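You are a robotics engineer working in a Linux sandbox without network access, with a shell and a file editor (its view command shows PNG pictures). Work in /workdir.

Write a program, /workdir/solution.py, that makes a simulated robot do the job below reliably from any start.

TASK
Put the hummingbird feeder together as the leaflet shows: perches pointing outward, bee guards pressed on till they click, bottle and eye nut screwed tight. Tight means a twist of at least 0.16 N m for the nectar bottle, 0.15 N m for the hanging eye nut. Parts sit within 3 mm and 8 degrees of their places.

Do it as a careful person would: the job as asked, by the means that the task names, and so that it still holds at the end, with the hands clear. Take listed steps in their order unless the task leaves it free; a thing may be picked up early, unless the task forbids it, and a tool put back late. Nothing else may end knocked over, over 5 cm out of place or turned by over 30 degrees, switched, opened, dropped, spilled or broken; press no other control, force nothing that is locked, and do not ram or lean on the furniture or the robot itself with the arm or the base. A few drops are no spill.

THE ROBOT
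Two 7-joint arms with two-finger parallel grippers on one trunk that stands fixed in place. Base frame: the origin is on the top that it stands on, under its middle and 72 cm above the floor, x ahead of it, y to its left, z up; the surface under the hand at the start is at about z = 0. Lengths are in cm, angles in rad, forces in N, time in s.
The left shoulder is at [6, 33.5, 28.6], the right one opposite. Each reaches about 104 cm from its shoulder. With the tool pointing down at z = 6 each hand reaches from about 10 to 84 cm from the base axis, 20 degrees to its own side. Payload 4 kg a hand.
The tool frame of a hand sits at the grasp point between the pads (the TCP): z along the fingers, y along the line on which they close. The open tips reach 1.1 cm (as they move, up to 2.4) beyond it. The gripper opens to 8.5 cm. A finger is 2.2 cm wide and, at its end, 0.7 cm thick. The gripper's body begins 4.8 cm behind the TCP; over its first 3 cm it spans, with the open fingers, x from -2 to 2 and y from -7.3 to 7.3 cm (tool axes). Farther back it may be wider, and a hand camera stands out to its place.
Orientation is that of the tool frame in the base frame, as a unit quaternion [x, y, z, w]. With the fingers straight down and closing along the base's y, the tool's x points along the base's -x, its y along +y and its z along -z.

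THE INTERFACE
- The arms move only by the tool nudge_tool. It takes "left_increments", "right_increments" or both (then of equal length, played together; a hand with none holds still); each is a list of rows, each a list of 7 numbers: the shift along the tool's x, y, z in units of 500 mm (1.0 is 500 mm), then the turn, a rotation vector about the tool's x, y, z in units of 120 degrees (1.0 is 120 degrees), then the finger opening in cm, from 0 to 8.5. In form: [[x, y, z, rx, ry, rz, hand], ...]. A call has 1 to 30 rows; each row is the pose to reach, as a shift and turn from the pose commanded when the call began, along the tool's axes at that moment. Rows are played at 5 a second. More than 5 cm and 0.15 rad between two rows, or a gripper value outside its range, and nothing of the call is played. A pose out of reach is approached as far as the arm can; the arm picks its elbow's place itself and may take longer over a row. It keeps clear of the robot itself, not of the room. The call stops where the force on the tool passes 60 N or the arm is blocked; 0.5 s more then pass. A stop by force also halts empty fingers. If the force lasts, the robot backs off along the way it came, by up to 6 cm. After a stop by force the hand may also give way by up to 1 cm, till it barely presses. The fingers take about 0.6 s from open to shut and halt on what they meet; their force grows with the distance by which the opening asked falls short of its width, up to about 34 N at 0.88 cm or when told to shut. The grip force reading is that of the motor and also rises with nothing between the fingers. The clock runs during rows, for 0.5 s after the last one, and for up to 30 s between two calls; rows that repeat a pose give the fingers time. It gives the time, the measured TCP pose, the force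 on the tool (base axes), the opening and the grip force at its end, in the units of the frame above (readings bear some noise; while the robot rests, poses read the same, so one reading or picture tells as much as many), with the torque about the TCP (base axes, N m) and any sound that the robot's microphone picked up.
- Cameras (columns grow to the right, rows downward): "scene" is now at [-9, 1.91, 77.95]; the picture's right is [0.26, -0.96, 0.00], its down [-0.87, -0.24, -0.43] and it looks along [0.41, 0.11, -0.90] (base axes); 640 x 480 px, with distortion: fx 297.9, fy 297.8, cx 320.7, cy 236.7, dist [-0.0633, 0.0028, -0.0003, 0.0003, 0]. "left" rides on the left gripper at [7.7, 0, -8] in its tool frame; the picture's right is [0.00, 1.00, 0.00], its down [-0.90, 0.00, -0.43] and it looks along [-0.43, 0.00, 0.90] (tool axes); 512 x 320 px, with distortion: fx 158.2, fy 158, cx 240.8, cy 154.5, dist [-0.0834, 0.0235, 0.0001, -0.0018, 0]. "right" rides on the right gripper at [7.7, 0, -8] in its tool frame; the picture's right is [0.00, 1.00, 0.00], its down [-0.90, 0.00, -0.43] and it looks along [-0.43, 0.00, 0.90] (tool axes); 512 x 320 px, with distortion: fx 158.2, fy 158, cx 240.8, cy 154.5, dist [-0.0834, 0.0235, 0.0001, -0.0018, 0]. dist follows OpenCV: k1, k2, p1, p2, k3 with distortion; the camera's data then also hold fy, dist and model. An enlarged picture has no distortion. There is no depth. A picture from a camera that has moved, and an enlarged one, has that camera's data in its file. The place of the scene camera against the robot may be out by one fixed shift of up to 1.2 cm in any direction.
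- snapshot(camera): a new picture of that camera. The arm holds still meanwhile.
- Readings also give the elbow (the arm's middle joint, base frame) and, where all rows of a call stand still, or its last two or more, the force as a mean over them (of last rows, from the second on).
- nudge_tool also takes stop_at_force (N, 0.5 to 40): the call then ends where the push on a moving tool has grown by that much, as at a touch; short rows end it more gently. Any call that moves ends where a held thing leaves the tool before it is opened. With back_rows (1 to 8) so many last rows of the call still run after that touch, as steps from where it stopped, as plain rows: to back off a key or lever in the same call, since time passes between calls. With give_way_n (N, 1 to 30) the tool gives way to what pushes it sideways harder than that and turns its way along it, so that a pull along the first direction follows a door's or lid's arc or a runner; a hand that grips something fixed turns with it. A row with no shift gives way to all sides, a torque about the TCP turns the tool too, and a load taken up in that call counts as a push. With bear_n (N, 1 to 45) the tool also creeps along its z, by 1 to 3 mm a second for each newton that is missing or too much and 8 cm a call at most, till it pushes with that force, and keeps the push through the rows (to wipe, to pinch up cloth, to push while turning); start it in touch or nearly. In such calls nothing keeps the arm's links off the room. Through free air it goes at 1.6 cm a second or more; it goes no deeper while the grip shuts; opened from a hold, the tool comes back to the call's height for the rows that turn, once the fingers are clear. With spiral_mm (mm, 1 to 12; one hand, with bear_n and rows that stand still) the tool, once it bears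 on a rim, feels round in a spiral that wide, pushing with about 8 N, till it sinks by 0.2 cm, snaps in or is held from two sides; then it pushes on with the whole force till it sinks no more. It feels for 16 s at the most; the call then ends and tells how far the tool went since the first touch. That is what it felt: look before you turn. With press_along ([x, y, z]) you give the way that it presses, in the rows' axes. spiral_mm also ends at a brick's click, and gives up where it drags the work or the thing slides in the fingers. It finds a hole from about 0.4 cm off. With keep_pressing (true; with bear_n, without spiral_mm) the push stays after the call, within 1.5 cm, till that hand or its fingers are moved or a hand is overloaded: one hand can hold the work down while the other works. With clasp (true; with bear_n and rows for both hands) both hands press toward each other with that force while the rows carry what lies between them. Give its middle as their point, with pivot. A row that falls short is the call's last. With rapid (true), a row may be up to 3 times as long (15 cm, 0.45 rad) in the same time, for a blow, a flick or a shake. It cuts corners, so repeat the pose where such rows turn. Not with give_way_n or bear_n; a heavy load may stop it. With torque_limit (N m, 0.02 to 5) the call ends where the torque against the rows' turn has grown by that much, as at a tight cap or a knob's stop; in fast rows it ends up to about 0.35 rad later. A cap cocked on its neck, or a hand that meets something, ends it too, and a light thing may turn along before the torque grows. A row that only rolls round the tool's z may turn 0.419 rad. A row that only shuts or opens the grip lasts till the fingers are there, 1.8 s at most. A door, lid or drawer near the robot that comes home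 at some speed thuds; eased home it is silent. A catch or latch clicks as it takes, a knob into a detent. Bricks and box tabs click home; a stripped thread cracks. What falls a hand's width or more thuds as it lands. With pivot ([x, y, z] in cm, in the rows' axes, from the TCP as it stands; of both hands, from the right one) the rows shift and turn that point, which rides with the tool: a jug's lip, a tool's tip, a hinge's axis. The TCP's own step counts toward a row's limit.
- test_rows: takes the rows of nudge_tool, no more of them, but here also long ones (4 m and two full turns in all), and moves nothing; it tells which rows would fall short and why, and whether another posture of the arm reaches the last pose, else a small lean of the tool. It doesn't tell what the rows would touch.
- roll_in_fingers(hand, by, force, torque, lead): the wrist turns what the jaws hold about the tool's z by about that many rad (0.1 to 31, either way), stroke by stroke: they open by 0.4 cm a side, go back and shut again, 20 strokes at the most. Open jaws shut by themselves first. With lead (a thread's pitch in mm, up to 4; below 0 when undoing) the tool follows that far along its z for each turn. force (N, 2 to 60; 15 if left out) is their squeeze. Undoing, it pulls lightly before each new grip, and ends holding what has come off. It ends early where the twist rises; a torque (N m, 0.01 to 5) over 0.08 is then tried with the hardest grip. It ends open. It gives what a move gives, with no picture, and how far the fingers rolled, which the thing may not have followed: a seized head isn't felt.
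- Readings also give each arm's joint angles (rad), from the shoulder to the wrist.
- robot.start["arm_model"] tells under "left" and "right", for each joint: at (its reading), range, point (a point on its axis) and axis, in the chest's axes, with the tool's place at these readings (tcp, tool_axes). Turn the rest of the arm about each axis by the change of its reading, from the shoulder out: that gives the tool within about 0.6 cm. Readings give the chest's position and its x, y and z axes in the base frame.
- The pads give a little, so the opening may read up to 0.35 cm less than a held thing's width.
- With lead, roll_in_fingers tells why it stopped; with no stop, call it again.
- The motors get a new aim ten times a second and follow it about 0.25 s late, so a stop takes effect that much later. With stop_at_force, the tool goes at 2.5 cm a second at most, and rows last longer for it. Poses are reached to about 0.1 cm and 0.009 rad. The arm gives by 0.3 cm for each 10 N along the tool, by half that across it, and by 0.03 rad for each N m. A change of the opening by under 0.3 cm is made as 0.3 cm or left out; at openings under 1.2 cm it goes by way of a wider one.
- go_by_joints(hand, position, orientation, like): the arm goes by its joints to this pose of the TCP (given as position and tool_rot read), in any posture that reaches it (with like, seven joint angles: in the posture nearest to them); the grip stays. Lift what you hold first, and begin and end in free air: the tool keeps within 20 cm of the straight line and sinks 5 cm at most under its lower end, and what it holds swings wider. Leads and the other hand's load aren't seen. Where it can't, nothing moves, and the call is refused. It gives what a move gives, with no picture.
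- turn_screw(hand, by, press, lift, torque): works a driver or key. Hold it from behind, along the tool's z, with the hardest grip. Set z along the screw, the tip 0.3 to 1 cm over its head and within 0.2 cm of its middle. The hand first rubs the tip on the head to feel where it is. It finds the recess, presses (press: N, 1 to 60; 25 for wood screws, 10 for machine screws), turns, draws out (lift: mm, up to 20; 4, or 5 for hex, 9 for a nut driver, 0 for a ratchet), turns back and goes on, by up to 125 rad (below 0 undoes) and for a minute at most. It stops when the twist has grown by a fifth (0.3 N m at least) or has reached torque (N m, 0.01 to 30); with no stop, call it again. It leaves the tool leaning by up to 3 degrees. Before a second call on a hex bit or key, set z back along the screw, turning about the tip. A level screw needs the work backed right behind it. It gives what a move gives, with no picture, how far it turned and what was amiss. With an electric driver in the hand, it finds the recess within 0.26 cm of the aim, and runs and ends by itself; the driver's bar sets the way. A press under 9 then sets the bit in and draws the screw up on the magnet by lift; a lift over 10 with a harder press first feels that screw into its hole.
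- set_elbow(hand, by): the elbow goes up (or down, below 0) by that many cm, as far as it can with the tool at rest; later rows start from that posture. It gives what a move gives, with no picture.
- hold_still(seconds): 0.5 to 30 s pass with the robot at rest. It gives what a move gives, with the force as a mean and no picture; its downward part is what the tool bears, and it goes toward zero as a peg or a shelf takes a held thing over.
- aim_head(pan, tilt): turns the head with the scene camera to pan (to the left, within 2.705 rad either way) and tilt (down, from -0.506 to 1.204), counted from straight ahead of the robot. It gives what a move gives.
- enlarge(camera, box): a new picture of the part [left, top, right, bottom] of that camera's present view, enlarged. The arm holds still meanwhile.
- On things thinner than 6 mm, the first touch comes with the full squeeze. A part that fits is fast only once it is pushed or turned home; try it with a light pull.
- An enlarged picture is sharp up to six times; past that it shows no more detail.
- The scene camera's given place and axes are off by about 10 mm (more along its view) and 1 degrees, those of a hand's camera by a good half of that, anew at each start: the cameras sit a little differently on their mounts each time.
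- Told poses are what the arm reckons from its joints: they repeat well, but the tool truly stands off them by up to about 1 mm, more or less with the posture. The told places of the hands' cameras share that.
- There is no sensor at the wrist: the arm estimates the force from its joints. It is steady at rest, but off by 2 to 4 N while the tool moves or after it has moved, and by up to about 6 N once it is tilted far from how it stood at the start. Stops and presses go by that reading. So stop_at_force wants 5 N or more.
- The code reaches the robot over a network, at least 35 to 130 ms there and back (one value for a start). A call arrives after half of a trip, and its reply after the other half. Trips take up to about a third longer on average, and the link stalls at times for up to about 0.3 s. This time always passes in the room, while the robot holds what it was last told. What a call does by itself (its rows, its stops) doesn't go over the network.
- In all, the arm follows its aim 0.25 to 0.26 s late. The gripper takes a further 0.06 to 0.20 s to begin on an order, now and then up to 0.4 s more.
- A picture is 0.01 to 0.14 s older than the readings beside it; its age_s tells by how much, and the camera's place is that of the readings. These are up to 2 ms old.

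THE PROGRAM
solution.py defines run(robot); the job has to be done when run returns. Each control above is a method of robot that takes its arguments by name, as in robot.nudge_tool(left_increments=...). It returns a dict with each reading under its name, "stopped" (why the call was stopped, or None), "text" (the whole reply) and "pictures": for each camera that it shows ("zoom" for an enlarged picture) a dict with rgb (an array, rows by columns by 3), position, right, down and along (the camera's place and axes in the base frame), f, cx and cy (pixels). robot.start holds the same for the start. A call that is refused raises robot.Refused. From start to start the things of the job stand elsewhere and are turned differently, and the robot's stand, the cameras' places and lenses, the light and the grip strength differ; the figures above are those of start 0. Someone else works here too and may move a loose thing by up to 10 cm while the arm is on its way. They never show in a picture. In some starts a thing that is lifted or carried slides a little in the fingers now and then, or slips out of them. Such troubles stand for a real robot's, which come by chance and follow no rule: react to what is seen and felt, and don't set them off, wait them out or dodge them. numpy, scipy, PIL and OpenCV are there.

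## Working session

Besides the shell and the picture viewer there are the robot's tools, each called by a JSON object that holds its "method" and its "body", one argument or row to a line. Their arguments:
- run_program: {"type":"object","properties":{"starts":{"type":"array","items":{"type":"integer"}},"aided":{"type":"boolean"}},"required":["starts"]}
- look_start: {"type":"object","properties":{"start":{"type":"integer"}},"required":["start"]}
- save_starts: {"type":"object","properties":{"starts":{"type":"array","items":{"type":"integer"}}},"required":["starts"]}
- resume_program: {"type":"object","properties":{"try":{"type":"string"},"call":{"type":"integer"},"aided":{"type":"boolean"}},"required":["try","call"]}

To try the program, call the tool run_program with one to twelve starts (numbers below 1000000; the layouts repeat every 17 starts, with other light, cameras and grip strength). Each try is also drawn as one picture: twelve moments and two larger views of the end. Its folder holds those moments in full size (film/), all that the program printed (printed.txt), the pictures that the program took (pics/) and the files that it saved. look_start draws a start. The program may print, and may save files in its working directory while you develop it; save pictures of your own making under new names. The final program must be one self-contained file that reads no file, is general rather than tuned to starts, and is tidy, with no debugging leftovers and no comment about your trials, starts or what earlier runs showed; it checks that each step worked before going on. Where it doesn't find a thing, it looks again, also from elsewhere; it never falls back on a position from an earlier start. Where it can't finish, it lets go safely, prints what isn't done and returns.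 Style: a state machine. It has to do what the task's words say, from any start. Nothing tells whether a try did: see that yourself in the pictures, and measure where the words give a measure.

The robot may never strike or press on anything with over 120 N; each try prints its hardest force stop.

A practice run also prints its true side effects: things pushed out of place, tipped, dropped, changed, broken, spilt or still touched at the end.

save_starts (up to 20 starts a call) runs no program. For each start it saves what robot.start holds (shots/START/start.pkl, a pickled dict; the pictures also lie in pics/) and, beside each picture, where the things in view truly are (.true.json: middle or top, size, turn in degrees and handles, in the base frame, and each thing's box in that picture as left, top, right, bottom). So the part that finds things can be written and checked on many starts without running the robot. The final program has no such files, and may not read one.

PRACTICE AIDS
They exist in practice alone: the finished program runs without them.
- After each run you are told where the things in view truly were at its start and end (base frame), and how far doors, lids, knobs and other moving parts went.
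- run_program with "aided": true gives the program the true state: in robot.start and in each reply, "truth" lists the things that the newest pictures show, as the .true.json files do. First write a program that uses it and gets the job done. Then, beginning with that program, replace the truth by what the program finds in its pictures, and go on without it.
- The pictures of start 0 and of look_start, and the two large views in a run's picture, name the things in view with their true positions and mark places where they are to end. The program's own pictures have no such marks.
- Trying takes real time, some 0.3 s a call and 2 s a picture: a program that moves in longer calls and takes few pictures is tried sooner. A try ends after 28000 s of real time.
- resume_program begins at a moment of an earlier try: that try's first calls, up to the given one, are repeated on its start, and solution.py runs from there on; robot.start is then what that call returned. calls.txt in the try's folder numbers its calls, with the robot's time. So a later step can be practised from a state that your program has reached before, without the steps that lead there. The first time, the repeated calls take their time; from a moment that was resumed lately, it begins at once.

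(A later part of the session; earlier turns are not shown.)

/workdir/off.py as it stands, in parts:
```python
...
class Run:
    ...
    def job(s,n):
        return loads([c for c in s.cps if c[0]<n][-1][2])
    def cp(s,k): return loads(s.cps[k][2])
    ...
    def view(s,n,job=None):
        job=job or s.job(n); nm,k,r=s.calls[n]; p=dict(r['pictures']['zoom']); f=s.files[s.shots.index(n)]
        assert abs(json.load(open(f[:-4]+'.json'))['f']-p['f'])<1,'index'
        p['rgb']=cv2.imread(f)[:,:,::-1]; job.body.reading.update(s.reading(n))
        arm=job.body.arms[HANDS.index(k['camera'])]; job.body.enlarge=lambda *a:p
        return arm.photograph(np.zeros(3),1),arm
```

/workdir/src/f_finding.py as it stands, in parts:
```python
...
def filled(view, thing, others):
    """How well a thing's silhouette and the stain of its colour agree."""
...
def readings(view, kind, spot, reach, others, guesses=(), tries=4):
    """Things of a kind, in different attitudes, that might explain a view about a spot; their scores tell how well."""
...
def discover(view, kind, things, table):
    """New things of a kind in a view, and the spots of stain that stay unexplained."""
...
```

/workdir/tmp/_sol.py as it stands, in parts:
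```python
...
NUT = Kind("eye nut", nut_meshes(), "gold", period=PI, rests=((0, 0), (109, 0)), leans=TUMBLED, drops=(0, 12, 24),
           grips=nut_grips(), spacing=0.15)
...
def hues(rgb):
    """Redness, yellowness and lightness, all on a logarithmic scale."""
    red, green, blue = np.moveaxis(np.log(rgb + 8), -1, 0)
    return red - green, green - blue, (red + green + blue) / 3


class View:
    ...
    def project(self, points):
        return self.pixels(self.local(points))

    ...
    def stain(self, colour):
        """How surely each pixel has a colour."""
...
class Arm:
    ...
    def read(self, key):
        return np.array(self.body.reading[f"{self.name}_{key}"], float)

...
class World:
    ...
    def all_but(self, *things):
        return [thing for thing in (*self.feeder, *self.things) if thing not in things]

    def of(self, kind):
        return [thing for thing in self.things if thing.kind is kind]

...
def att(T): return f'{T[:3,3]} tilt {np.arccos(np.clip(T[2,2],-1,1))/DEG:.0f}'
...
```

```bash
cd /workdir && cat src/e_vision.py
```

```text
# ---------------------------------------------------------------- pictures and model fitting

# How far a fit may take a thing from its expected pose: along x, y and z, and about them.
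FREE = (3.0, 3.0, 3.0, 1.0, 1.0, 1.0)
LOOSE = (1.0, 1.0, 0.3, 0.3, 0.3, 1.0)
SNUG = (0.3, 0.3, 0.04, 0.03, 0.03, 0.2)
HELD = (0.06, 0.2, 0.08, 0.03, 0.1, 0.03)
FLAT = (1.0, 1.0, 0.02, 0.002, 0.002, 1.0)
SLIDING = (0.2, 0.2, 0.02, 0.001, 0.001, 0.003)


class Thing:
    """A thing of some kind at a pose that is known to within `doubt` cm."""

    def __init__(self, kind, pose, doubt=0.1):
        self.kind, self.solid, self.pose, self.doubt = kind, kind.solid, pose, doubt
        self.score, self.seen, self.failures = 0.0, 0.0, 0
        self.expect(FLAT)

    def expect(self, spread, axes=np.eye(3)):
        """Ties the next fit to the present pose, with a spread along and about the given axes."""
        rot = np.kron(np.eye(2), axes)
        self.belief, self.firmness = self.pose, rot @ np.diag(1 / np.square(spread)) @ rot.T
        return self

    @property
    def middle(self):
        return carry(self.pose, self.solid.middle)

    @property
    def cloud(self):
        return carry(self.pose, self.solid.cloud)

    def distance(self, points, limit):
        """How far the points are from its surface; beyond their limit, only a lower bound."""
        local = carry(inverse(self.pose), points)
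        distance = norm(local - np.clip(local, self.solid.low, self.solid.high))
        near, most = distance < limit, np.max(limit)
        distance[near] = np.minimum(self.kind.tree.query(local[near], distance_upper_bound=most)[0], most)
        return distance


def displace(things, motion):
    for thing in things:
        thing.pose = motion @ thing.pose


class Eye:
    """A camera, with the correction from its told pose to its true one."""

    def __init__(self, offset=0.7, twist=0.012):
        self.fix = np.eye(4)
        self.spread = np.repeat([offset, twist], 3)
        self.firmness = np.diag(1 / self.spread ** 2)


def told_pose(picture):
    axes = np.column_stack([picture[key] for key in ("right", "down", "along")])
    return frame(Rotation.from_matrix(axes).as_matrix(), picture["position"])


def ramp(value, start, end):
    return np.clip((value - start) / (end - start), 0, 1)


def hues(rgb):
    """Redness, yellowness and lightness, all on a logarithmic scale."""
    red, green, blue = np.moveaxis(np.log(rgb + 8), -1, 0)
    return red - green, green - blue, (red + green + blue) / 3


class View:
    """An enlarged picture, which has no distortion, and the parts of the robot that hide things in it."""

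    def __init__(self, picture, eye, screens=(), balls=None):
        self.eye, self.told, self.screens = eye, told_pose(picture), list(screens)
        self.focal, self.centre = picture["f"], np.array([picture["cx"], picture["cy"]])
        self.rgb = cv2.GaussianBlur(np.asarray(picture["rgb"], np.float32), (0, 0), 0.8)
        self.size, self.made, self.focus = np.array(self.rgb.shape[1::-1]), {}, (np.zeros(3), np.inf)
        red, yellow, light = hues(self.rgb[::4, ::4])
        grey = (np.abs(red) < 0.2) & (np.abs(yellow - 0.08) < 0.25) & (light > 3.9)
        self.cast = (np.median(red[grey]), np.median(yellow[grey])) if grey.sum() > 300 else (0.0, 0.1)
        self.depth = np.full(self.rgb.shape[:2], np.inf, np.float32)
        if balls is not None:
            local = self.local(balls[:, :3])
            for k in np.argsort(-local[:, 2]):
                if local[k, 2] > balls[k, 3] + 1:
                    ring = cross(unit(local[k]), [(np.cos(a), np.sin(a), 0) for a in np.arange(12) * PI / 6])
                    corners = np.clip(self.pixels(local[k] + unit(ring) * balls[k, 3]), -9999, 9999)
                    cv2.fillConvexPoly(self.depth, corners.astype(np.int32), float(local[k, 2]))

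    def around(self, point, radius, fineness=np.inf):
        """The part of the picture about a point, with at most `fineness` pixels per cm."""
        scale, middle = self.scale(point), self.project(point)
        low = np.clip(middle - 1.3 * radius * scale, 0, self.size - 24).astype(int)
        high = np.clip(middle + 1.3 * radius * scale, low + 24, self.size).astype(int)
        ratio = min(1.0, max(fineness / scale, 16 / (high - low).min()))
        part, window = copy.copy(self), np.s_[low[1]:high[1], low[0]:high[0]]
        part.rgb = cv2.resize(self.rgb[window], None, fx=ratio, fy=ratio, interpolation=cv2.INTER_AREA)
        part.size, part.made = np.array(part.rgb.shape[1::-1]), {}
        part.depth = cv2.resize(self.depth[window], tuple(part.size), interpolation=cv2.INTER_NEAREST)
        part.focal, part.centre = self.focal * ratio, (self.centre - low + 0.5) * ratio - 0.5
        return part

    def focused(self, point, radius):
        """The same view, in which only the edges within a radius of a point count."""
        part = self.around(point, radius + 1, 45)
        part.focus = point, radius
        return part

    @property
    def pose(self):
        return self.told @ self.eye.fix

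    def local(self, points):
        return carry(inverse(self.pose), points)

    def pixels(self, local):
        return local[..., :2] / np.maximum(local[..., 2:], 1e-3) * self.focal + self.centre

    def project(self, points):
        return self.pixels(self.local(points))

    def scale(self, point):
        """Pixels per cm at a point."""
        return self.focal / max(self.local(point)[2], 1.0)

    def rays(self, pixels):
        flat = (np.asarray(pixels, float) - self.centre) / self.focal
        return np.concatenate([flat, np.ones_like(flat[..., :1])], -1) @ self.pose[:3, :3].T

    def on_level(self, pixels, height):
        rays, origin = self.rays(pixels), self.pose[:3, 3]
        return origin + rays * (height - origin[2]) / np.minimum(rays[..., 2:], -1e-3)

    def shows(self, pixels, margin=2):
        return ((pixels > margin) & (pixels < self.size - 1 - margin)).all(axis=-1)

    def open_to(self, points):
        """Which points lie in the picture, with no arm in front of them."""
        local = self.local(points)
        pixels = self.pixels(local)
        cells = np.clip(pixels, 0, self.size - 1).astype(int)
        return (self.shows(pixels, 3) & (local[..., 2] > 2) & (norm(points - self.focus[0]) < self.focus[1])
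                & (local[..., 2] < self.depth[cells[..., 1], cells[..., 0]]))

    def slopes(self, shrink=1):
        """The relative slopes of three tones along the columns and the rows of the shrunk picture."""
        if shrink not in self.made:
            tone = self.rgb @ np.float32([[0.3, 0.5, 0.2], [0.9, -0.9, 0.0], [0.3, 0.3, -0.6]]).T
            if shrink > 1:
                tone = cv2.GaussianBlur(tone, (0, 0), 0.45 * shrink)[::shrink, ::shrink]
            light = cv2.GaussianBlur(tone[..., 0], (0, 0), max(8 / shrink, 3))[..., None] + 20
            self.made[shrink] = [cv2.Sobel(tone, cv2.CV_32F, dx, 1 - dx, scale=1 / 8) / light for dx in (1, 0)]
        return self.made[shrink]

    def field(self, shrink):
        """Edge directions (as doubled angles) times their distinctness, in the shrunk picture."""
        if ("field", shrink) not in self.made:
            gx, gy = self.slopes(shrink)
            doubled = np.dstack([(gx * gx - gy * gy).sum(axis=2), (2 * gx * gy).sum(axis=2)])
            self.made["field", shrink] = doubled / (norm(doubled)[..., None] + np.float32(0.035 ** 2))
        return self.made["field", shrink]

    def stain(self, colour):
        """How surely each pixel has a colour."""
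        if colour not in self.made:
            red, yellow, light = hues(self.rgb)
            red, yellow = red - self.cast[0], yellow - self.cast[1]
            if colour == "red":
                stain = ramp(red, 0.07, 0.18) * ramp(yellow - 0.2 * red, 0.15, 0.05)
            elif colour == "green":
                stain = ramp(red, -0.1, -0.3) * ramp(yellow, 0.0, 0.12)
            elif colour == "gold":
                stain = ramp(yellow - red, 0.15, 0.4) * ramp(yellow, 0.35, 0.55) * ramp(red, -0.12, -0.02)
            elif colour == "wood":
                stain = ramp(yellow, 0.1, 0.2) * ramp(red, 0.0, 0.06) * ramp(yellow - 0.3 * red, 0.0, 0.1)
            else:
                size = int(np.clip(2.4 * self.scale(self.on_level(self.size / 2, 0)), 5, 250))
                lift = cv2.morphologyEx(light, cv2.MORPH_TOPHAT, np.ones((size, size), np.uint8))
                stain = ramp(lift, 0.1, 0.22) * ramp(np.hypot(red, yellow), 0.3, 0.2)
            self.made[colour] = (stain * ramp(light, 2.7, 3.0)).astype(np.float32)
        return self.made[colour]

    def silhouette(self, solids, rim=0):
        """The pixels that the (solid, pose) pairs cover, widened by `rim` pixels."""
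        mask = np.zeros(self.size[::-1], np.uint8)
        for solid, pose in solids:
            local = self.local(carry(pose, solid.points))
            faces = solid.faces[solid.facing(carry(inverse(pose), self.pose[:3, 3]))]
            corners = np.clip(self.pixels(local), -2e4, 2e4)[faces[(local[faces, 2] > 0.5).all(axis=1)]]
            near = ((corners.max(axis=1) > 0) & (corners.min(axis=1) < self.size)).all(axis=1)
            for triangle in np.rint(corners[near] * 16).astype(np.int32):
                cv2.fillConvexPoly(mask, triangle, 1, shift=4)
        return cv2.dilate(mask, np.ones((2 * int(rim) + 1,) * 2, np.uint8)) > 0


def sample(image, pixels):
    """The image's values at pixels given as an (n, m, 2) array."""
    return cv2.remap(image, pixels.astype(np.float32), None, cv2.INTER_LINEAR, borderMode=cv2.BORDER_REPLICATE)


def shapes(things):
    return [(thing.solid, thing.pose) for thing in things]


def hidden(view, local, solids, slack=0.04):
    """Which points, given in the camera's frame, lie behind any of the (solid, pose) pairs."""
    result = np.zeros(len(local), bool)
    for solid, pose in solids:
        pose = inverse(view.pose) @ pose
        middle = carry(pose, solid.middle)
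        near = np.flatnonzero(~result & (norm(cross(unit(local), middle)) < solid.radius))
        if not len(near):
            continue
        corners = carry(pose, solid.points)[solid.faces[solid.facing(inverse(pose)[:3, 3])]]
        spans = cross(np.roll(corners, -1, axis=1), np.roll(corners, -2, axis=1))
        volume = np.sum(spans[:, 0] * corners[:, 0], axis=1)
        spans = (spans[np.abs(volume) > 1e-7] / volume[np.abs(volume) > 1e-7, None, None]).astype(np.float32)
        points = (local[near] * (1 - slack / norm(local[near]))[:, None]).astype(np.float32).T
        a, b, c = (spans[:, k] @ points for k in range(3))
        result[near] = ((np.minimum(np.minimum(a, b), c) >= 0) & (a + b + c > 1)).any(axis=0)
    return result


class Outline:
    """Points along the edges of a thing that show in a view."""

    def __init__(self, view, thing, others=(), most=500):
        self.view, self.thing, solid, inner = view, thing, thing.solid, thing.kind.inner
        eye = carry(inverse(thing.pose), view.pose[:3, 3])
        front = solid.facing(eye)[solid.sides]
        turning = front[:, 0] != front[:, 1]
        chosen = np.flatnonzero(turning | (solid.sharp & front.any(axis=1) & (inner > 0)))
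        start, end = solid.points[solid.edges[chosen]].transpose(1, 0, 2)
        lengths = norm(cross(end - start, unit(start - eye)))
        total = np.cumsum(lengths)
        step = max(2.5 / view.scale(thing.middle), min(total[-1], 80 * view.focus[1]) / (2 * most))
        marks = np.arange(step / 2, total[-1], step)
        which = np.searchsorted(total, marks)
        self.tangents = (end - start)[which]
        self.points = end[which] - self.tangents * ((total[which] - marks) / lengths[which])[:, None]
        local, _, normals = self.locate()
        keep = ~hidden(view, local, [(solid, thing.pose)])
        whole = keep.sum()
        keep &= view.open_to(carry(thing.pose, self.points))
        keep[keep] = ~hidden(view, local[keep], [*shapes(others), *view.screens])
        self.share = keep.sum() / max(whole, 1)
        local, normals = local[keep], np.pad(normals[keep], ((0, 0), (0, 1)))
        aside = normals * 2 * local[:, 2:] / view.focal
        self.rim = np.zeros(len(local))
        for sign in (1, -1):
            self.rim += sign * ~hidden(view, 50 * (local + sign * aside), [(solid, thing.pose)])
        self.points, self.tangents = self.points[keep], self.tangents[keep]
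        self.weight = np.where(self.rim != 0, 1.0, inner)

    def locate(self):
        """The points in the camera's frame and in the picture, and the edges' normals there."""
        pose = inverse(self.view.pose) @ self.thing.pose
        local = carry(pose, self.points)
        normals = unit(cross(local, self.tangents @ pose[:3, :3].T)[:, :2])
        return local, self.view.pixels(local), normals

    def seek(self, reach):
        """For each point the offset along its normal to the likeliest edge, and how distinct that is."""
        _, pixels, normals = self.locate()
        span = int(np.ceil(2 * reach)) + 1
        steps = np.arange(-span, span + 1)
        probe = pixels[:, None] + steps[:, None] * normals[:, None]
        gx, gy = (sample(slope, probe) for slope in self.view.slopes())
        nx, ny = normals[:, 0, None, None], normals[:, 1, None, None]
        across = norm(gx * nx + gy * ny)
        strength = np.maximum(across - 1.2 * norm(gx * ny - gy * nx), 0)[:, 1:-1]
        before, here, after = across[:, :-2], across[:, 1:-1], across[:, 2:]
        peak = (here >= before) & (here > after)
        merit = peak * strength / (strength + 0.04) * np.exp(-0.5 * (steps[1:-1] / reach) ** 2)
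        best = np.arange(len(pixels)), merit.argmax(axis=1)
        bend = np.minimum(before - 2 * here + after, -1e-6)[best]
        offset = steps[1:-1][best[1]] + np.clip(0.5 * (before - after)[best] / bend, -0.5, 0.5)
        distinct = (peak * strength)[best] ** 2
        self.marks = pixels + offset[:, None] * normals
        self.trust = distinct / (distinct + 0.012 ** 2)
        return offset

    def match(self):
        """The weighted share of the points that have an edge on them."""
        if not self.weight.sum():
            return 0.0
        tolerance = max(1.1, 0.035 * self.view.scale(self.thing.middle))
        close = np.exp(-0.5 * (self.seek(tolerance) / tolerance) ** 2)
        return float(np.average(self.trust * close, weights=self.weight))

    def best_shift(self, reach):
        """Slides the outline by up to `reach` pixels: the best agreement and its shift."""
        if self.weight.sum() < 5:
            return 0.0, np.zeros(2)
        _, pixels, normals = self.locate()
        shrink = int(np.clip(np.ptp(pixels, axis=0).max() / 70, 1, 4))
        span = int(np.ceil(reach / shrink))
        field = np.pad(self.view.field(shrink), ((span, span + 1), (span, span + 1), (0, 0)))
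        cells = np.rint(pixels / shrink).astype(int)
        low, high = cells.min(axis=0), cells.max(axis=0) + 1
        stamp = np.zeros((*(high - low)[::-1], 2), np.float32)
        doubled = np.column_stack([normals[:, 0] ** 2 - normals[:, 1] ** 2, 2 * normals[:, 0] * normals[:, 1]])
        np.add.at(stamp, tuple((cells - low).T[::-1]), doubled * self.weight[:, None] / self.weight.sum())
        agreement = cv2.matchTemplate(field[low[1]:high[1] + 2 * span, low[0]:high[0] + 2 * span], stamp, cv2.TM_CCORR)
        _, top, _, where = cv2.minMaxLoc(agreement)
        return top, (np.array(where) - span) * float(shrink)


def slide(view, thing, reach, others=(), level=True):
    """Moves a thing by up to `reach` cm to where its edges agree best with the picture."""
    middle = thing.middle
    agreement, moved = Outline(view, thing, others, 350).best_shift(reach * view.scale(middle))
    pixel = view.project(middle) + moved
    across = view.pose[:3, 3] + view.rays(pixel) * view.local(middle)[2]
    thing.pose = shift((view.on_level(pixel, middle[2]) if level else across) - middle) @ thing.pose
    return agreement


def fit(things, views, reaches=(5, 3, 1.5, 1.2), others=(), eyes=(), riders=()):
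    """Fits the things' poses, and the given cameras' corrections, to the edges in the views.

    Riders move as one with the first thing; others only hide edges.
    """
    slots = {id(item): slice(6 * k, 6 * k + 6) for k, item in enumerate([*things, *eyes])}
    for reach in reaches:
        outlines = [Outline(view, thing, [other for other in (*others, *things, *riders) if other is not thing])
                    for view in views for thing in (*things, *riders)]
        outlines = [outline for outline in outlines if outline.weight.sum() > 5]
        for step in range(4):
            square, pull = np.zeros((6 * len(slots),) * 2), np.zeros(6 * len(slots))
            for item in (*things, *eyes):
                if item in eyes:
                    error = np.r_[item.fix[:3, 3], rotvec(item.fix[:3, :3])]
                else:
                    error = np.r_[item.middle - carry(item.belief, item.solid.middle),
                                  rotvec(item.pose[:3, :3] @ item.belief[:3, :3].T)]
                square[slots[id(item)], slots[id(item)]] = item.firmness
                pull[slots[id(item)]] = -item.firmness @ error
            for outline in outlines:
                view, thing = outline.view, things[0] if outline.thing in riders else outline.thing
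                if step % 2 == 0:
                    outline.seek(reach)
                local, pixels, normals = outline.locate()
                miss = np.sum((outline.marks - pixels) * normals, axis=1)
                weight = outline.weight * outline.trust / (1 + (miss / (0.7 * reach)) ** 2) ** 2
                weight *= min(1.0, 80 / outline.weight.sum()) / 0.6 ** 2
                slope = np.column_stack([normals, -np.sum(normals * local[:, :2], axis=1) / local[:, 2]])
                slope *= view.focal / local[:, 2:]
                world = slope @ view.pose[:3, :3].T
                lever = carry(outline.thing.pose, outline.points) - thing.middle
                jac = np.zeros((len(miss), len(pull)))
                jac[:, slots[id(thing)]] = np.hstack([world, cross(lever, world)])
                if view.eye in eyes:
                    jac[:, slots[id(view.eye)]] = -np.hstack([slope, cross(local, slope)])
                square += jac.T @ (jac * weight[:, None])
                pull += jac.T @ (miss * weight)
            change = np.linalg.solve(square, pull).reshape(-1, 2, 3)
            for thing, (move, twist) in zip(things, change):
                displace([thing, *riders] if thing is things[0] else [thing], shift(move) @ turn_about(twist, thing.middle))
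            for eye, (move, twist) in zip(eyes, change[len(things):]):
                eye.fix = eye.fix @ shift(move) @ turn(twist)
    for thing in (*things, *riders):
        own = [outline for outline in outlines if outline.thing is thing]
        thing.seen = max((outline.share for outline in own), default=0.0)
        thing.score = min((outline.match() for outline in own if outline.share > 0.4 * thing.seen), default=0.0)


def align_eye(eye, views, poses, solid):
    """Sets a camera's correction so that a solid's poses, found view by view, become one on the table."""
    marks = solid.middle + solid.radius * np.array([X, -X, Y, -Y]) * 0.7
    local = [view.local(carry(pose, marks)) for view, pose in zip(views, poses)]

    def unpack(values):
        return shift(values[:3]) @ turn(values[3:6]), shift(*values[6:8], 0) @ turn(Z * values[8])

    def misses(values):
        fix, pose = unpack(values)
        errors = [carry(view.told @ fix, seen) - carry(pose, marks) for view, seen in zip(views, local)]
        return np.r_[np.ravel(errors) / 0.1, values[:6] / eye.spread]

    guess = np.r_[np.zeros(6), poses[0][:2, 3], heading(poses[0])]
    eye.fix, pose = unpack(least_squares(misses, guess, loss="soft_l1", f_scale=2.0).x)
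    return pose


def aim_eye(view, pixels, points):
    """Sets a view's camera correction so that known points appear at their pixels."""
    def misses(values):
        view.eye.fix = shift(values[:3]) @ turn(values[3:])
        return np.r_[np.ravel(view.project(points) - pixels) / 1.5, values / view.eye.spread]

    misses(least_squares(misses, np.zeros(6), loss="cauchy", f_scale=3.0, x_scale=view.eye.spread).x)
```

```bash
cd /workdir && sed -n 235,340p src/f_finding.py; cat > tmp/t3.py <<'EOF'
exec(open('off.py').read())
R=Run('014_start2'); job=R.cp(52); view,arm=R.view(315,job); w=job.world
nut=w.of(NUT)[0]; print(nut.middle,nut.doubt,view.cast)
others=w.all_but(nut)
px=view.project(nut.middle); print(px)
for t in readings(view,NUT,nut.middle,.8,others,[nut.pose],3): print(att(t.pose),t.score,t.seen,filled(view,t,others))
s=view.stain('gold'); x,y=px.astype(int)
im=np.hstack([view.rgb[y-50:y+50,x-50:x+50,::-1],np.dstack([s[y-50:y+50,x-50:x+50]*255]*3)])
cv2.imwrite('tmp/a.png',cv2.resize(im,None,fx=4,fy=4))
f,o=discover(view,NUT,others,w.table); print(f,o)
EOF
OMP_NUM_THREADS=1 python tmp/t3.py
```

```text
    for pose, rank in hints[:1] + [(guess, LEANING) for guess in guesses] + hints[1:]:
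        thing = Thing(kind, pose)
        if size < 4 and view.scale(spot) < 14:
            thing.score = filled(view, thing, others) - (0.07, 0.18, 0.24)[rank]
        else:
            if 0 < kind.period < PI / 2:
                best_spin(view, thing, others, 0.3 + 0.04 * size)
            fit([thing.expect(FLAT if rank != LEANING and size > 4 else LOOSE)], [view],
                reaches_for(view, thing, 0.2 + 0.03 * size), others)
            thing = settled(view, thing, others)
            thing.score *= plausibility(thing)
        yield thing


def plausibility(thing):
    """Round parts are seldom found other than in their usual rest."""
    unusual = thing.kind.period < PI and abs(thing.pose[2, 2] - thing.kind.rests[0][2, 2]) > 0.15
    return 0.92 if unusual else 1.0


def recognise(view, kind, spot, reach, others, guesses=(), tries=4):
    """The thing of a kind that best explains a view about a spot."""
    found = []
    for thing in readings(view, kind, spot, reach, others, guesses, tries):
        found.append(thing)
        if thing.score > 0.65 and kind.period < PI:
            break
    return max(found, key=lambda thing: thing.score, default=None)


def cross_check(own, other, thing, others):
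    """Refits a thing that was found in its own view to agree with another; its score tells how well it does."""
    toward = own.pose[:3, 3] - thing.middle
    poses = [shift(toward * lift / toward[2]) @ thing.pose for lift in sorted(np.arange(-1.5, 3.6, 0.3), key=abs)]
    thing.pose = max(poses, key=lambda pose: filled(other, Thing(thing.kind, pose), others))
    views = [view.around(thing.middle, thing.solid.radius + 1, 24) for view in (own, other)]
    fit([thing.expect(LOOSE)], views, (8, 5, 3, 3), others)
    ratings = []
    for view in views:
        alone = Thing(thing.kind, thing.pose)
        fit([alone.expect((0.15, 0.15, 0.05, 0.02, 0.02, 0.03))], [view], (3, 2, 1.2), others)
        ratings.append(rate(view, alone, others))
    thing.score = np.mean(ratings) * plausibility(thing)
    return thing


def best_of_both(first, second, found, others):
    """The reading of a found thing that best explains two views of it."""
    checked = []
    for own, other, reach in ((first, second, 0.5), (second, first, 2.0)):
        things = list(readings(own, found.kind, found.middle, reach, others, [found.pose] * (own is first), 5))
        checked += [cross_check(own, other, thing, others) for thing in sorted(things, key=lambda thing: -thing.score)[:3]]
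    return max(checked, key=lambda thing: thing.score)


def lies_flat(thing):
    """Whether a thing rests on the bare table."""
    pose, tip = thing.kind.at_rest(thing.pose)
    return tip < 0.12 and norm(pose[:3, 3] - thing.pose[:3, 3]) < 0.25


def settled(view, thing, others):
    """The thing with its rating as score, laid flat on the table if that fits about as well."""
    thing.score = 0.9 * rate(view, thing, others)
    pose, tip = thing.kind.at_rest(thing.pose)
    if tip < 0.35:
        flat, eye = Thing(thing.kind, pose), view.pose[:3, 3]
        flat.pose = shift(eye + (thing.middle - eye) * (flat.middle - eye)[2] / (thing.middle - eye)[2] - flat.middle) @ pose
        give = 0.003 if abs(pose[2, 2]) > 0.99 else 0.04
        fit([flat.expect((1, 1, 0.08, give, give, 1))], [view], reaches_for(view, flat, 0.12)[-2:], others)
        flat.score = rate(view, flat, others)
        if flat.score > thing.score:
            return flat
    return thing


def discover(view, kind, things, table):
    """New things of a kind in a view, and the spots of stain that stay unexplained."""
    middle = view.on_level(view.size / 2, 0)
    small = view.around(middle, 999, 2.5)
    stain = unexplained(view.around(middle, 999, 8), kind.colour, things)[0]
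    ground = small.on_level(np.stack(np.meshgrid(*map(np.arange, small.size)), -1), 0.8)
    stain = cv2.resize(stain, tuple(small.size), interpolation=cv2.INTER_AREA) * on_table(table, ground, 1.0)
    size = kind.solid.radius
    found, odd = [], []
    for _ in range(2 * kind.count + 2):
        density = cv2.GaussianBlur(stain, (0, 0), min(0.5 * size, 2.0) * small.scale(middle))
        row, column = np.unravel_index(density.argmax(), density.shape)
        if density[row, column] < (0.09 if kind in (PERCH, NUT) else 0.16):
            break
        spot = ground[row, column]
        thing = recognise(view, kind, spot, 0.8 * size + 0.3, [*things, *found], tries=3)
        if thing is not None and thing.score > GOOD and not clashes(thing, [*things, *found]):
            found.append(thing)
            stain[small.silhouette(shapes([thing]), 1) | (norm(ground - spot) < 0.4)] = 0
        else:
            odd.append(spot)
            stain[norm(ground - spot) < max(size, 2.0)] = 0
    return found, odd


def clashes(thing, others):
    """Whether much of a thing would lie in the same place as another."""
    return any(np.mean(other.distance(thing.cloud[::7], 0.3) < 0.2) > 0.45 for other in neighbours(others, thing.middle, 0))
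[ 29.65 -30.02   0.86] 0.15 (np.float32(0.057177067), np.float32(0.13716698))
[257.4 170.8]
[ 31.58 -30.48   1.6 ] tilt 113 0.3027582580769478 1.0 0.3652664452082012
[] [array([ 30.99, -30.55,   0.8 ])][ WARN:0@1.503] global loadsave.cpp:1063 imwrite_ Unsupported depth image for selected encoder is fallbacked to CV_8U.
```

View /workdir/tmp/a.png

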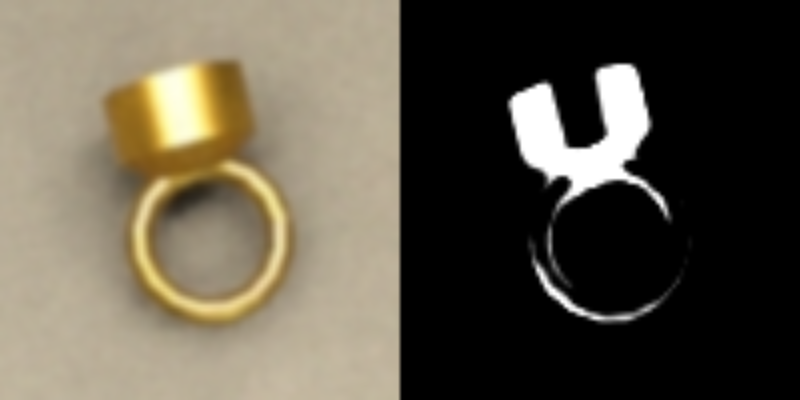

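```bash
cd /workdir && cat >> tmp/t3.py <<'EOF'
red,yel,light=hues(view.rgb); red=red-view.cast[0]; yel=yel-view.cast[1]
for (u,v) in [(47,27),(43,27),(50,27),(33,60),(70,60),(53,78),(64,73),(10,10),(53,60),(35,28)]:
    a,b=y-50+v,x-50+u; print((u,v),view.rgb[a,b],np.array([red[a,b],yel[a,b],light[a,b]]))
EOF
OMP_NUM_THREADS=1 python tmp/t3.py 2>/dev/null; ls tmp/*.py | tr '\n' ' '
```

```text
[ 29.65 -30.02   0.86] 0.15 (np.float32(0.057177067), np.float32(0.13716698))
[257.4 170.8]
[ 31.58 -30.48   1.6 ] tilt 113 0.3027582580769478 1.0 0.3652664452082012
[] [array([ 30.99, -30.55,   0.8 ])]
(47, 27) [254.48 254.34 203.22] [-0.06  0.08  5.5 ]
(43, 27) [254.65 254.45 219.61] [-0.06  0.01  5.52]
(50, 27) [251.26 227.13 119.56] [0.04 0.47 5.29]
(33, 60) [178.01 154.1   89.18] [0.08 0.37 4.96]
(70, 60) [231.96 212.7  157.2 ] [0.03 0.15 5.33]
(53, 78) [212.15 182.31 103.15] [0.09 0.4  5.12]
(64, 73) [222.25 194.45 130.25] [0.07 0.24 5.23]
(10, 10) [176.9  165.76 144.35] [ 0.   -0.01  5.13]
(53, 60) [157.19 147.46 126.23] [0.   0.01 5.02]
(35, 28) [160.5  116.02  30.49] [0.25 1.03 4.53]
tmp/_sol.py tmp/b1.py tmp/bt.py tmp/bt2.py tmp/bt3.py tmp/bt4.py tmp/bt5.py tmp/bt6.py tmp/c1.py tmp/c2.py tmp/c3.py tmp/col.py tmp/devtail.py tmp/exp2.py tmp/g1.py tmp/g10.py tmp/g2.py tmp/g3.py tmp/g4.py tmp/g5.py tmp/g6.py tmp/g7.py tmp/g8.py tmp/g9.py tmp/gb.py tmp/geo.py tmp/kin0.py tmp/mos.py tmp/mv.py tmp/o1.py tmp/rf.py tmp/run_survey.py tmp/s1.py tmp/t1.py tmp/t2.py tmp/t3.py tmp/top.py tmp/x1.py tmp/x2.py tmp/x3.py tmp/x4.py tmp/x5.py 
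```

```bash
cd /workdir && sed -n 80,140p tmp/devtail.py; cat ed.py; cat src/a_frames.py | sed -n 1,125p
```

```text
    say('    ',D.n,tag,'p',arm.pose[:3,3],'q7',arm.q[6],'F',arm.read('contact_force'),'T',np.array2string(arm.read('ft_torque'),precision=3),'w',arm.read('grip_width'))
def dz(arm):
    j=D.job
    if arm.load and j.plan.goal.step and D.state=='insert': return (arm.pose@arm.hold)[:3,3]-j.seat_near(j.plan.end)[:3,3]
_bear=Arm.bear
def bear(s,force,poses=(),**k):
    a=dz(s); r=_bear(s,force,poses,**k)
    if 'spiral_mm' in k: say('    spiral',a,'->',dz(s))
    return r
Arm.bear=bear
_rel=Arm.release
def release(s,o):
    if dz(s) is not None: say('    release at',dz(s))
    _rel(s,o)
Arm.release=release
_fit=fit
def fit(things,*a,**k):
    _fit(things,*a,**k); D.lastfit=things[0]
after(Job,'is_seated',lambda r,t,s,arm,part:say('  ',D.n,'seated',r,dl(part.pose,part.kind.twin_near(D.lastfit.pose,part.pose)),'s',D.lastfit.score,'seen',D.lastfit.seen))
wrapd(Arm,'measure_load',lambda s,*a:s.hold,lambda A,B,s,*a:f'{dl(A,B)} s {s.load.score:.2f} w {s.read("grip_width")} y {carry(B,s.load.solid.middle)[1]:.2f}')
def state_line(j,name):
    flush(); D.state=name
    D.cps.append((D.n,name,dumps(j)))
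    p=j.part
    say(f'[{len(D.cps)-1}] #{D.n} t={j.body.reading["time"]:.0f} cpu={time.process_time():.0f} w={time.time()-D.t0:.0f} {name}',f'{p.kind.name} {att(p.pose)} s {p.score:.2f}' if p and name in('look','make_plan') else '')
def save():
    pickle.dump((D.log,D.cps),open('log.pkl','wb'))
def devrun(j,state):
    while state:
        state_line(j,state.__name__)
        if state.__name__=='choose': save()
        try: state=state()
        except Trouble as e:
            say('TROUBLE',e); print('Trouble:',e)
            j.troubles+=1
            state=j.recover if j.troubles<getattr(D,"most",8) else j.give_up
        if j.body.reading['time']>getattr(D,'limit',2600) or time.time()-D.t0>getattr(D,'wall',4500): say('LIMIT'); print('LIMIT'); break
        if hasattr(D,'stop') and state and D.stop(j,state.__name__): break
    state_line(j,'end')
RESUME=None
def setup(job): pass
def run(robot):
    D.out=open('log.txt','w'); spy=Spy(robot)
    try:
        if RESUME:
            D.n,name,b=RESUME; job=D.job=loads(zlib.decompress(base64.b64decode(b))); job.body.robot=spy; job.body.reading.update(robot.start)
        else:
            job=D.job=Job(spy); name='survey'
        setup(job); devrun(job,getattr(job,name))
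    except Exception:
        say(traceback.format_exc()); print(traceback.format_exc()[-600:])
    save()
def sub(f,a,b,n=1):
    import glob
    f=glob.glob(f'/workdir/src/{f}_*.py')[0] if len(f)==1 else f
    s=open(f).read(); assert s.count(a)>=1,(f,a); open(f,'w').write(s.replace(a,b,n))
def between(f,a,b,new):
    import glob
    f=glob.glob(f'/workdir/src/{f}_*.py')[0] if len(f)==1 else f
    s=open(f).read(); i=s.index(a); j=s.index(b,i+1) if b else len(s); open(f,'w').write(s[:i]+new+s[j:])
"""Assembles the hummingbird feeder in the leaflet's order.

Lengths are in cm, angles in rad; poses are 4 x 4 matrices in the base frame.
"""
import collections
import contextlib
import copy
import functools
import itertools

import cv2
import numpy as np
from scipy.optimize import least_squares
from scipy.spatial import cKDTree
from scipy.spatial.distance import cdist
from scipy.spatial.transform import Rotation

PI = np.pi
DEG = PI / 180
X, Y, Z = np.eye(3)
HANDS = ("left", "right")


class Trouble(Exception):
    """A step did not work out; the state machine decides what comes next."""


# ---------------------------------------------------------------- frames

def frame(rot=None, pos=None):
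    pose = np.eye(4)
    if rot is not None:
        pose[:3, :3] = rot
    if pos is not None:
        pose[:3, 3] = pos
    return pose


def shift(x, y=None, z=None):
    return frame(pos=x if y is None else (x, y, z))


def turn(vector):
    return frame(Rotation.from_rotvec(vector).as_matrix())


def turn_about(vector, point):
    return shift(point) @ turn(vector) @ shift(-np.asarray(point))


def inverse(pose):
    return np.linalg.inv(pose)


def carry(pose, points):
    """Points given in the frame (or frames) `pose`, in the base frame."""
    return np.asarray(points, float) @ np.swapaxes(pose[..., :3, :3], -1, -2) + (
        pose[..., None, :3, 3] if pose.ndim > 2 else pose[:3, 3])


def norm(vector):
    return np.sqrt(np.einsum("...i,...i", vector, vector))


def unit(vector):
    vector = np.asarray(vector, float)
    return vector / np.maximum(norm(vector), 1e-12)[..., None]


def cross(a, b):
    a, b = np.asarray(a), np.asarray(b)
    return a[..., [1, 2, 0]] * b[..., [2, 0, 1]] - a[..., [2, 0, 1]] * b[..., [1, 2, 0]]


def rotvec(rot):
    return Rotation.from_matrix(rot).as_rotvec()


def gap(a, b):
    """Distance and angle between two poses."""
    return norm(a[:3, 3] - b[:3, 3]), norm(rotvec(a[:3, :3].T @ b[:3, :3]))


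def angle(a, b):
    return np.arccos(np.clip(np.sum(unit(a) * unit(b), axis=-1), -1, 1))


def wrap(value, period=2 * PI):
    return (value + period / 2) % period - period / 2


def swing(a, b):
    """The least rotation that takes direction a to direction b."""
    axis = cross(a, b)
    if norm(axis) < 1e-9:
        axis = cross(a, X if abs(unit(a)[0]) < 0.9 else Y)
    return turn(unit(axis) * angle(a, b))


def blend(a, b, share):
    """The pose that lies a share of the way from a to b."""
    rot = Rotation.from_rotvec(share * rotvec(a[:3, :3].T @ b[:3, :3])).as_matrix()
    return frame(a[:3, :3] @ rot, a[:3, 3] + share * (b[:3, 3] - a[:3, 3]))


def between(a, b, step, turn_step=0.12):
    """Evenly spaced poses after a, up to b."""
    length, twist = gap(a, b)
    count = int(max(1, np.ceil(length / step - 1e-6), np.ceil(twist / turn_step - 1e-6)))
    return [blend(a, b, (k + 1) / count) for k in range(count)]


def heading(pose):
    return np.arctan2(pose[1, 0], pose[0, 0])


def pointing(azimuth, lean=0.0):
    """Tool orientation with the fingers leaning from straight down toward the azimuth.

    For a positive lean the camera is underneath, for a negative one on top.
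    """
    return turn(Z * azimuth) @ turn(Y * (PI - lean))
```

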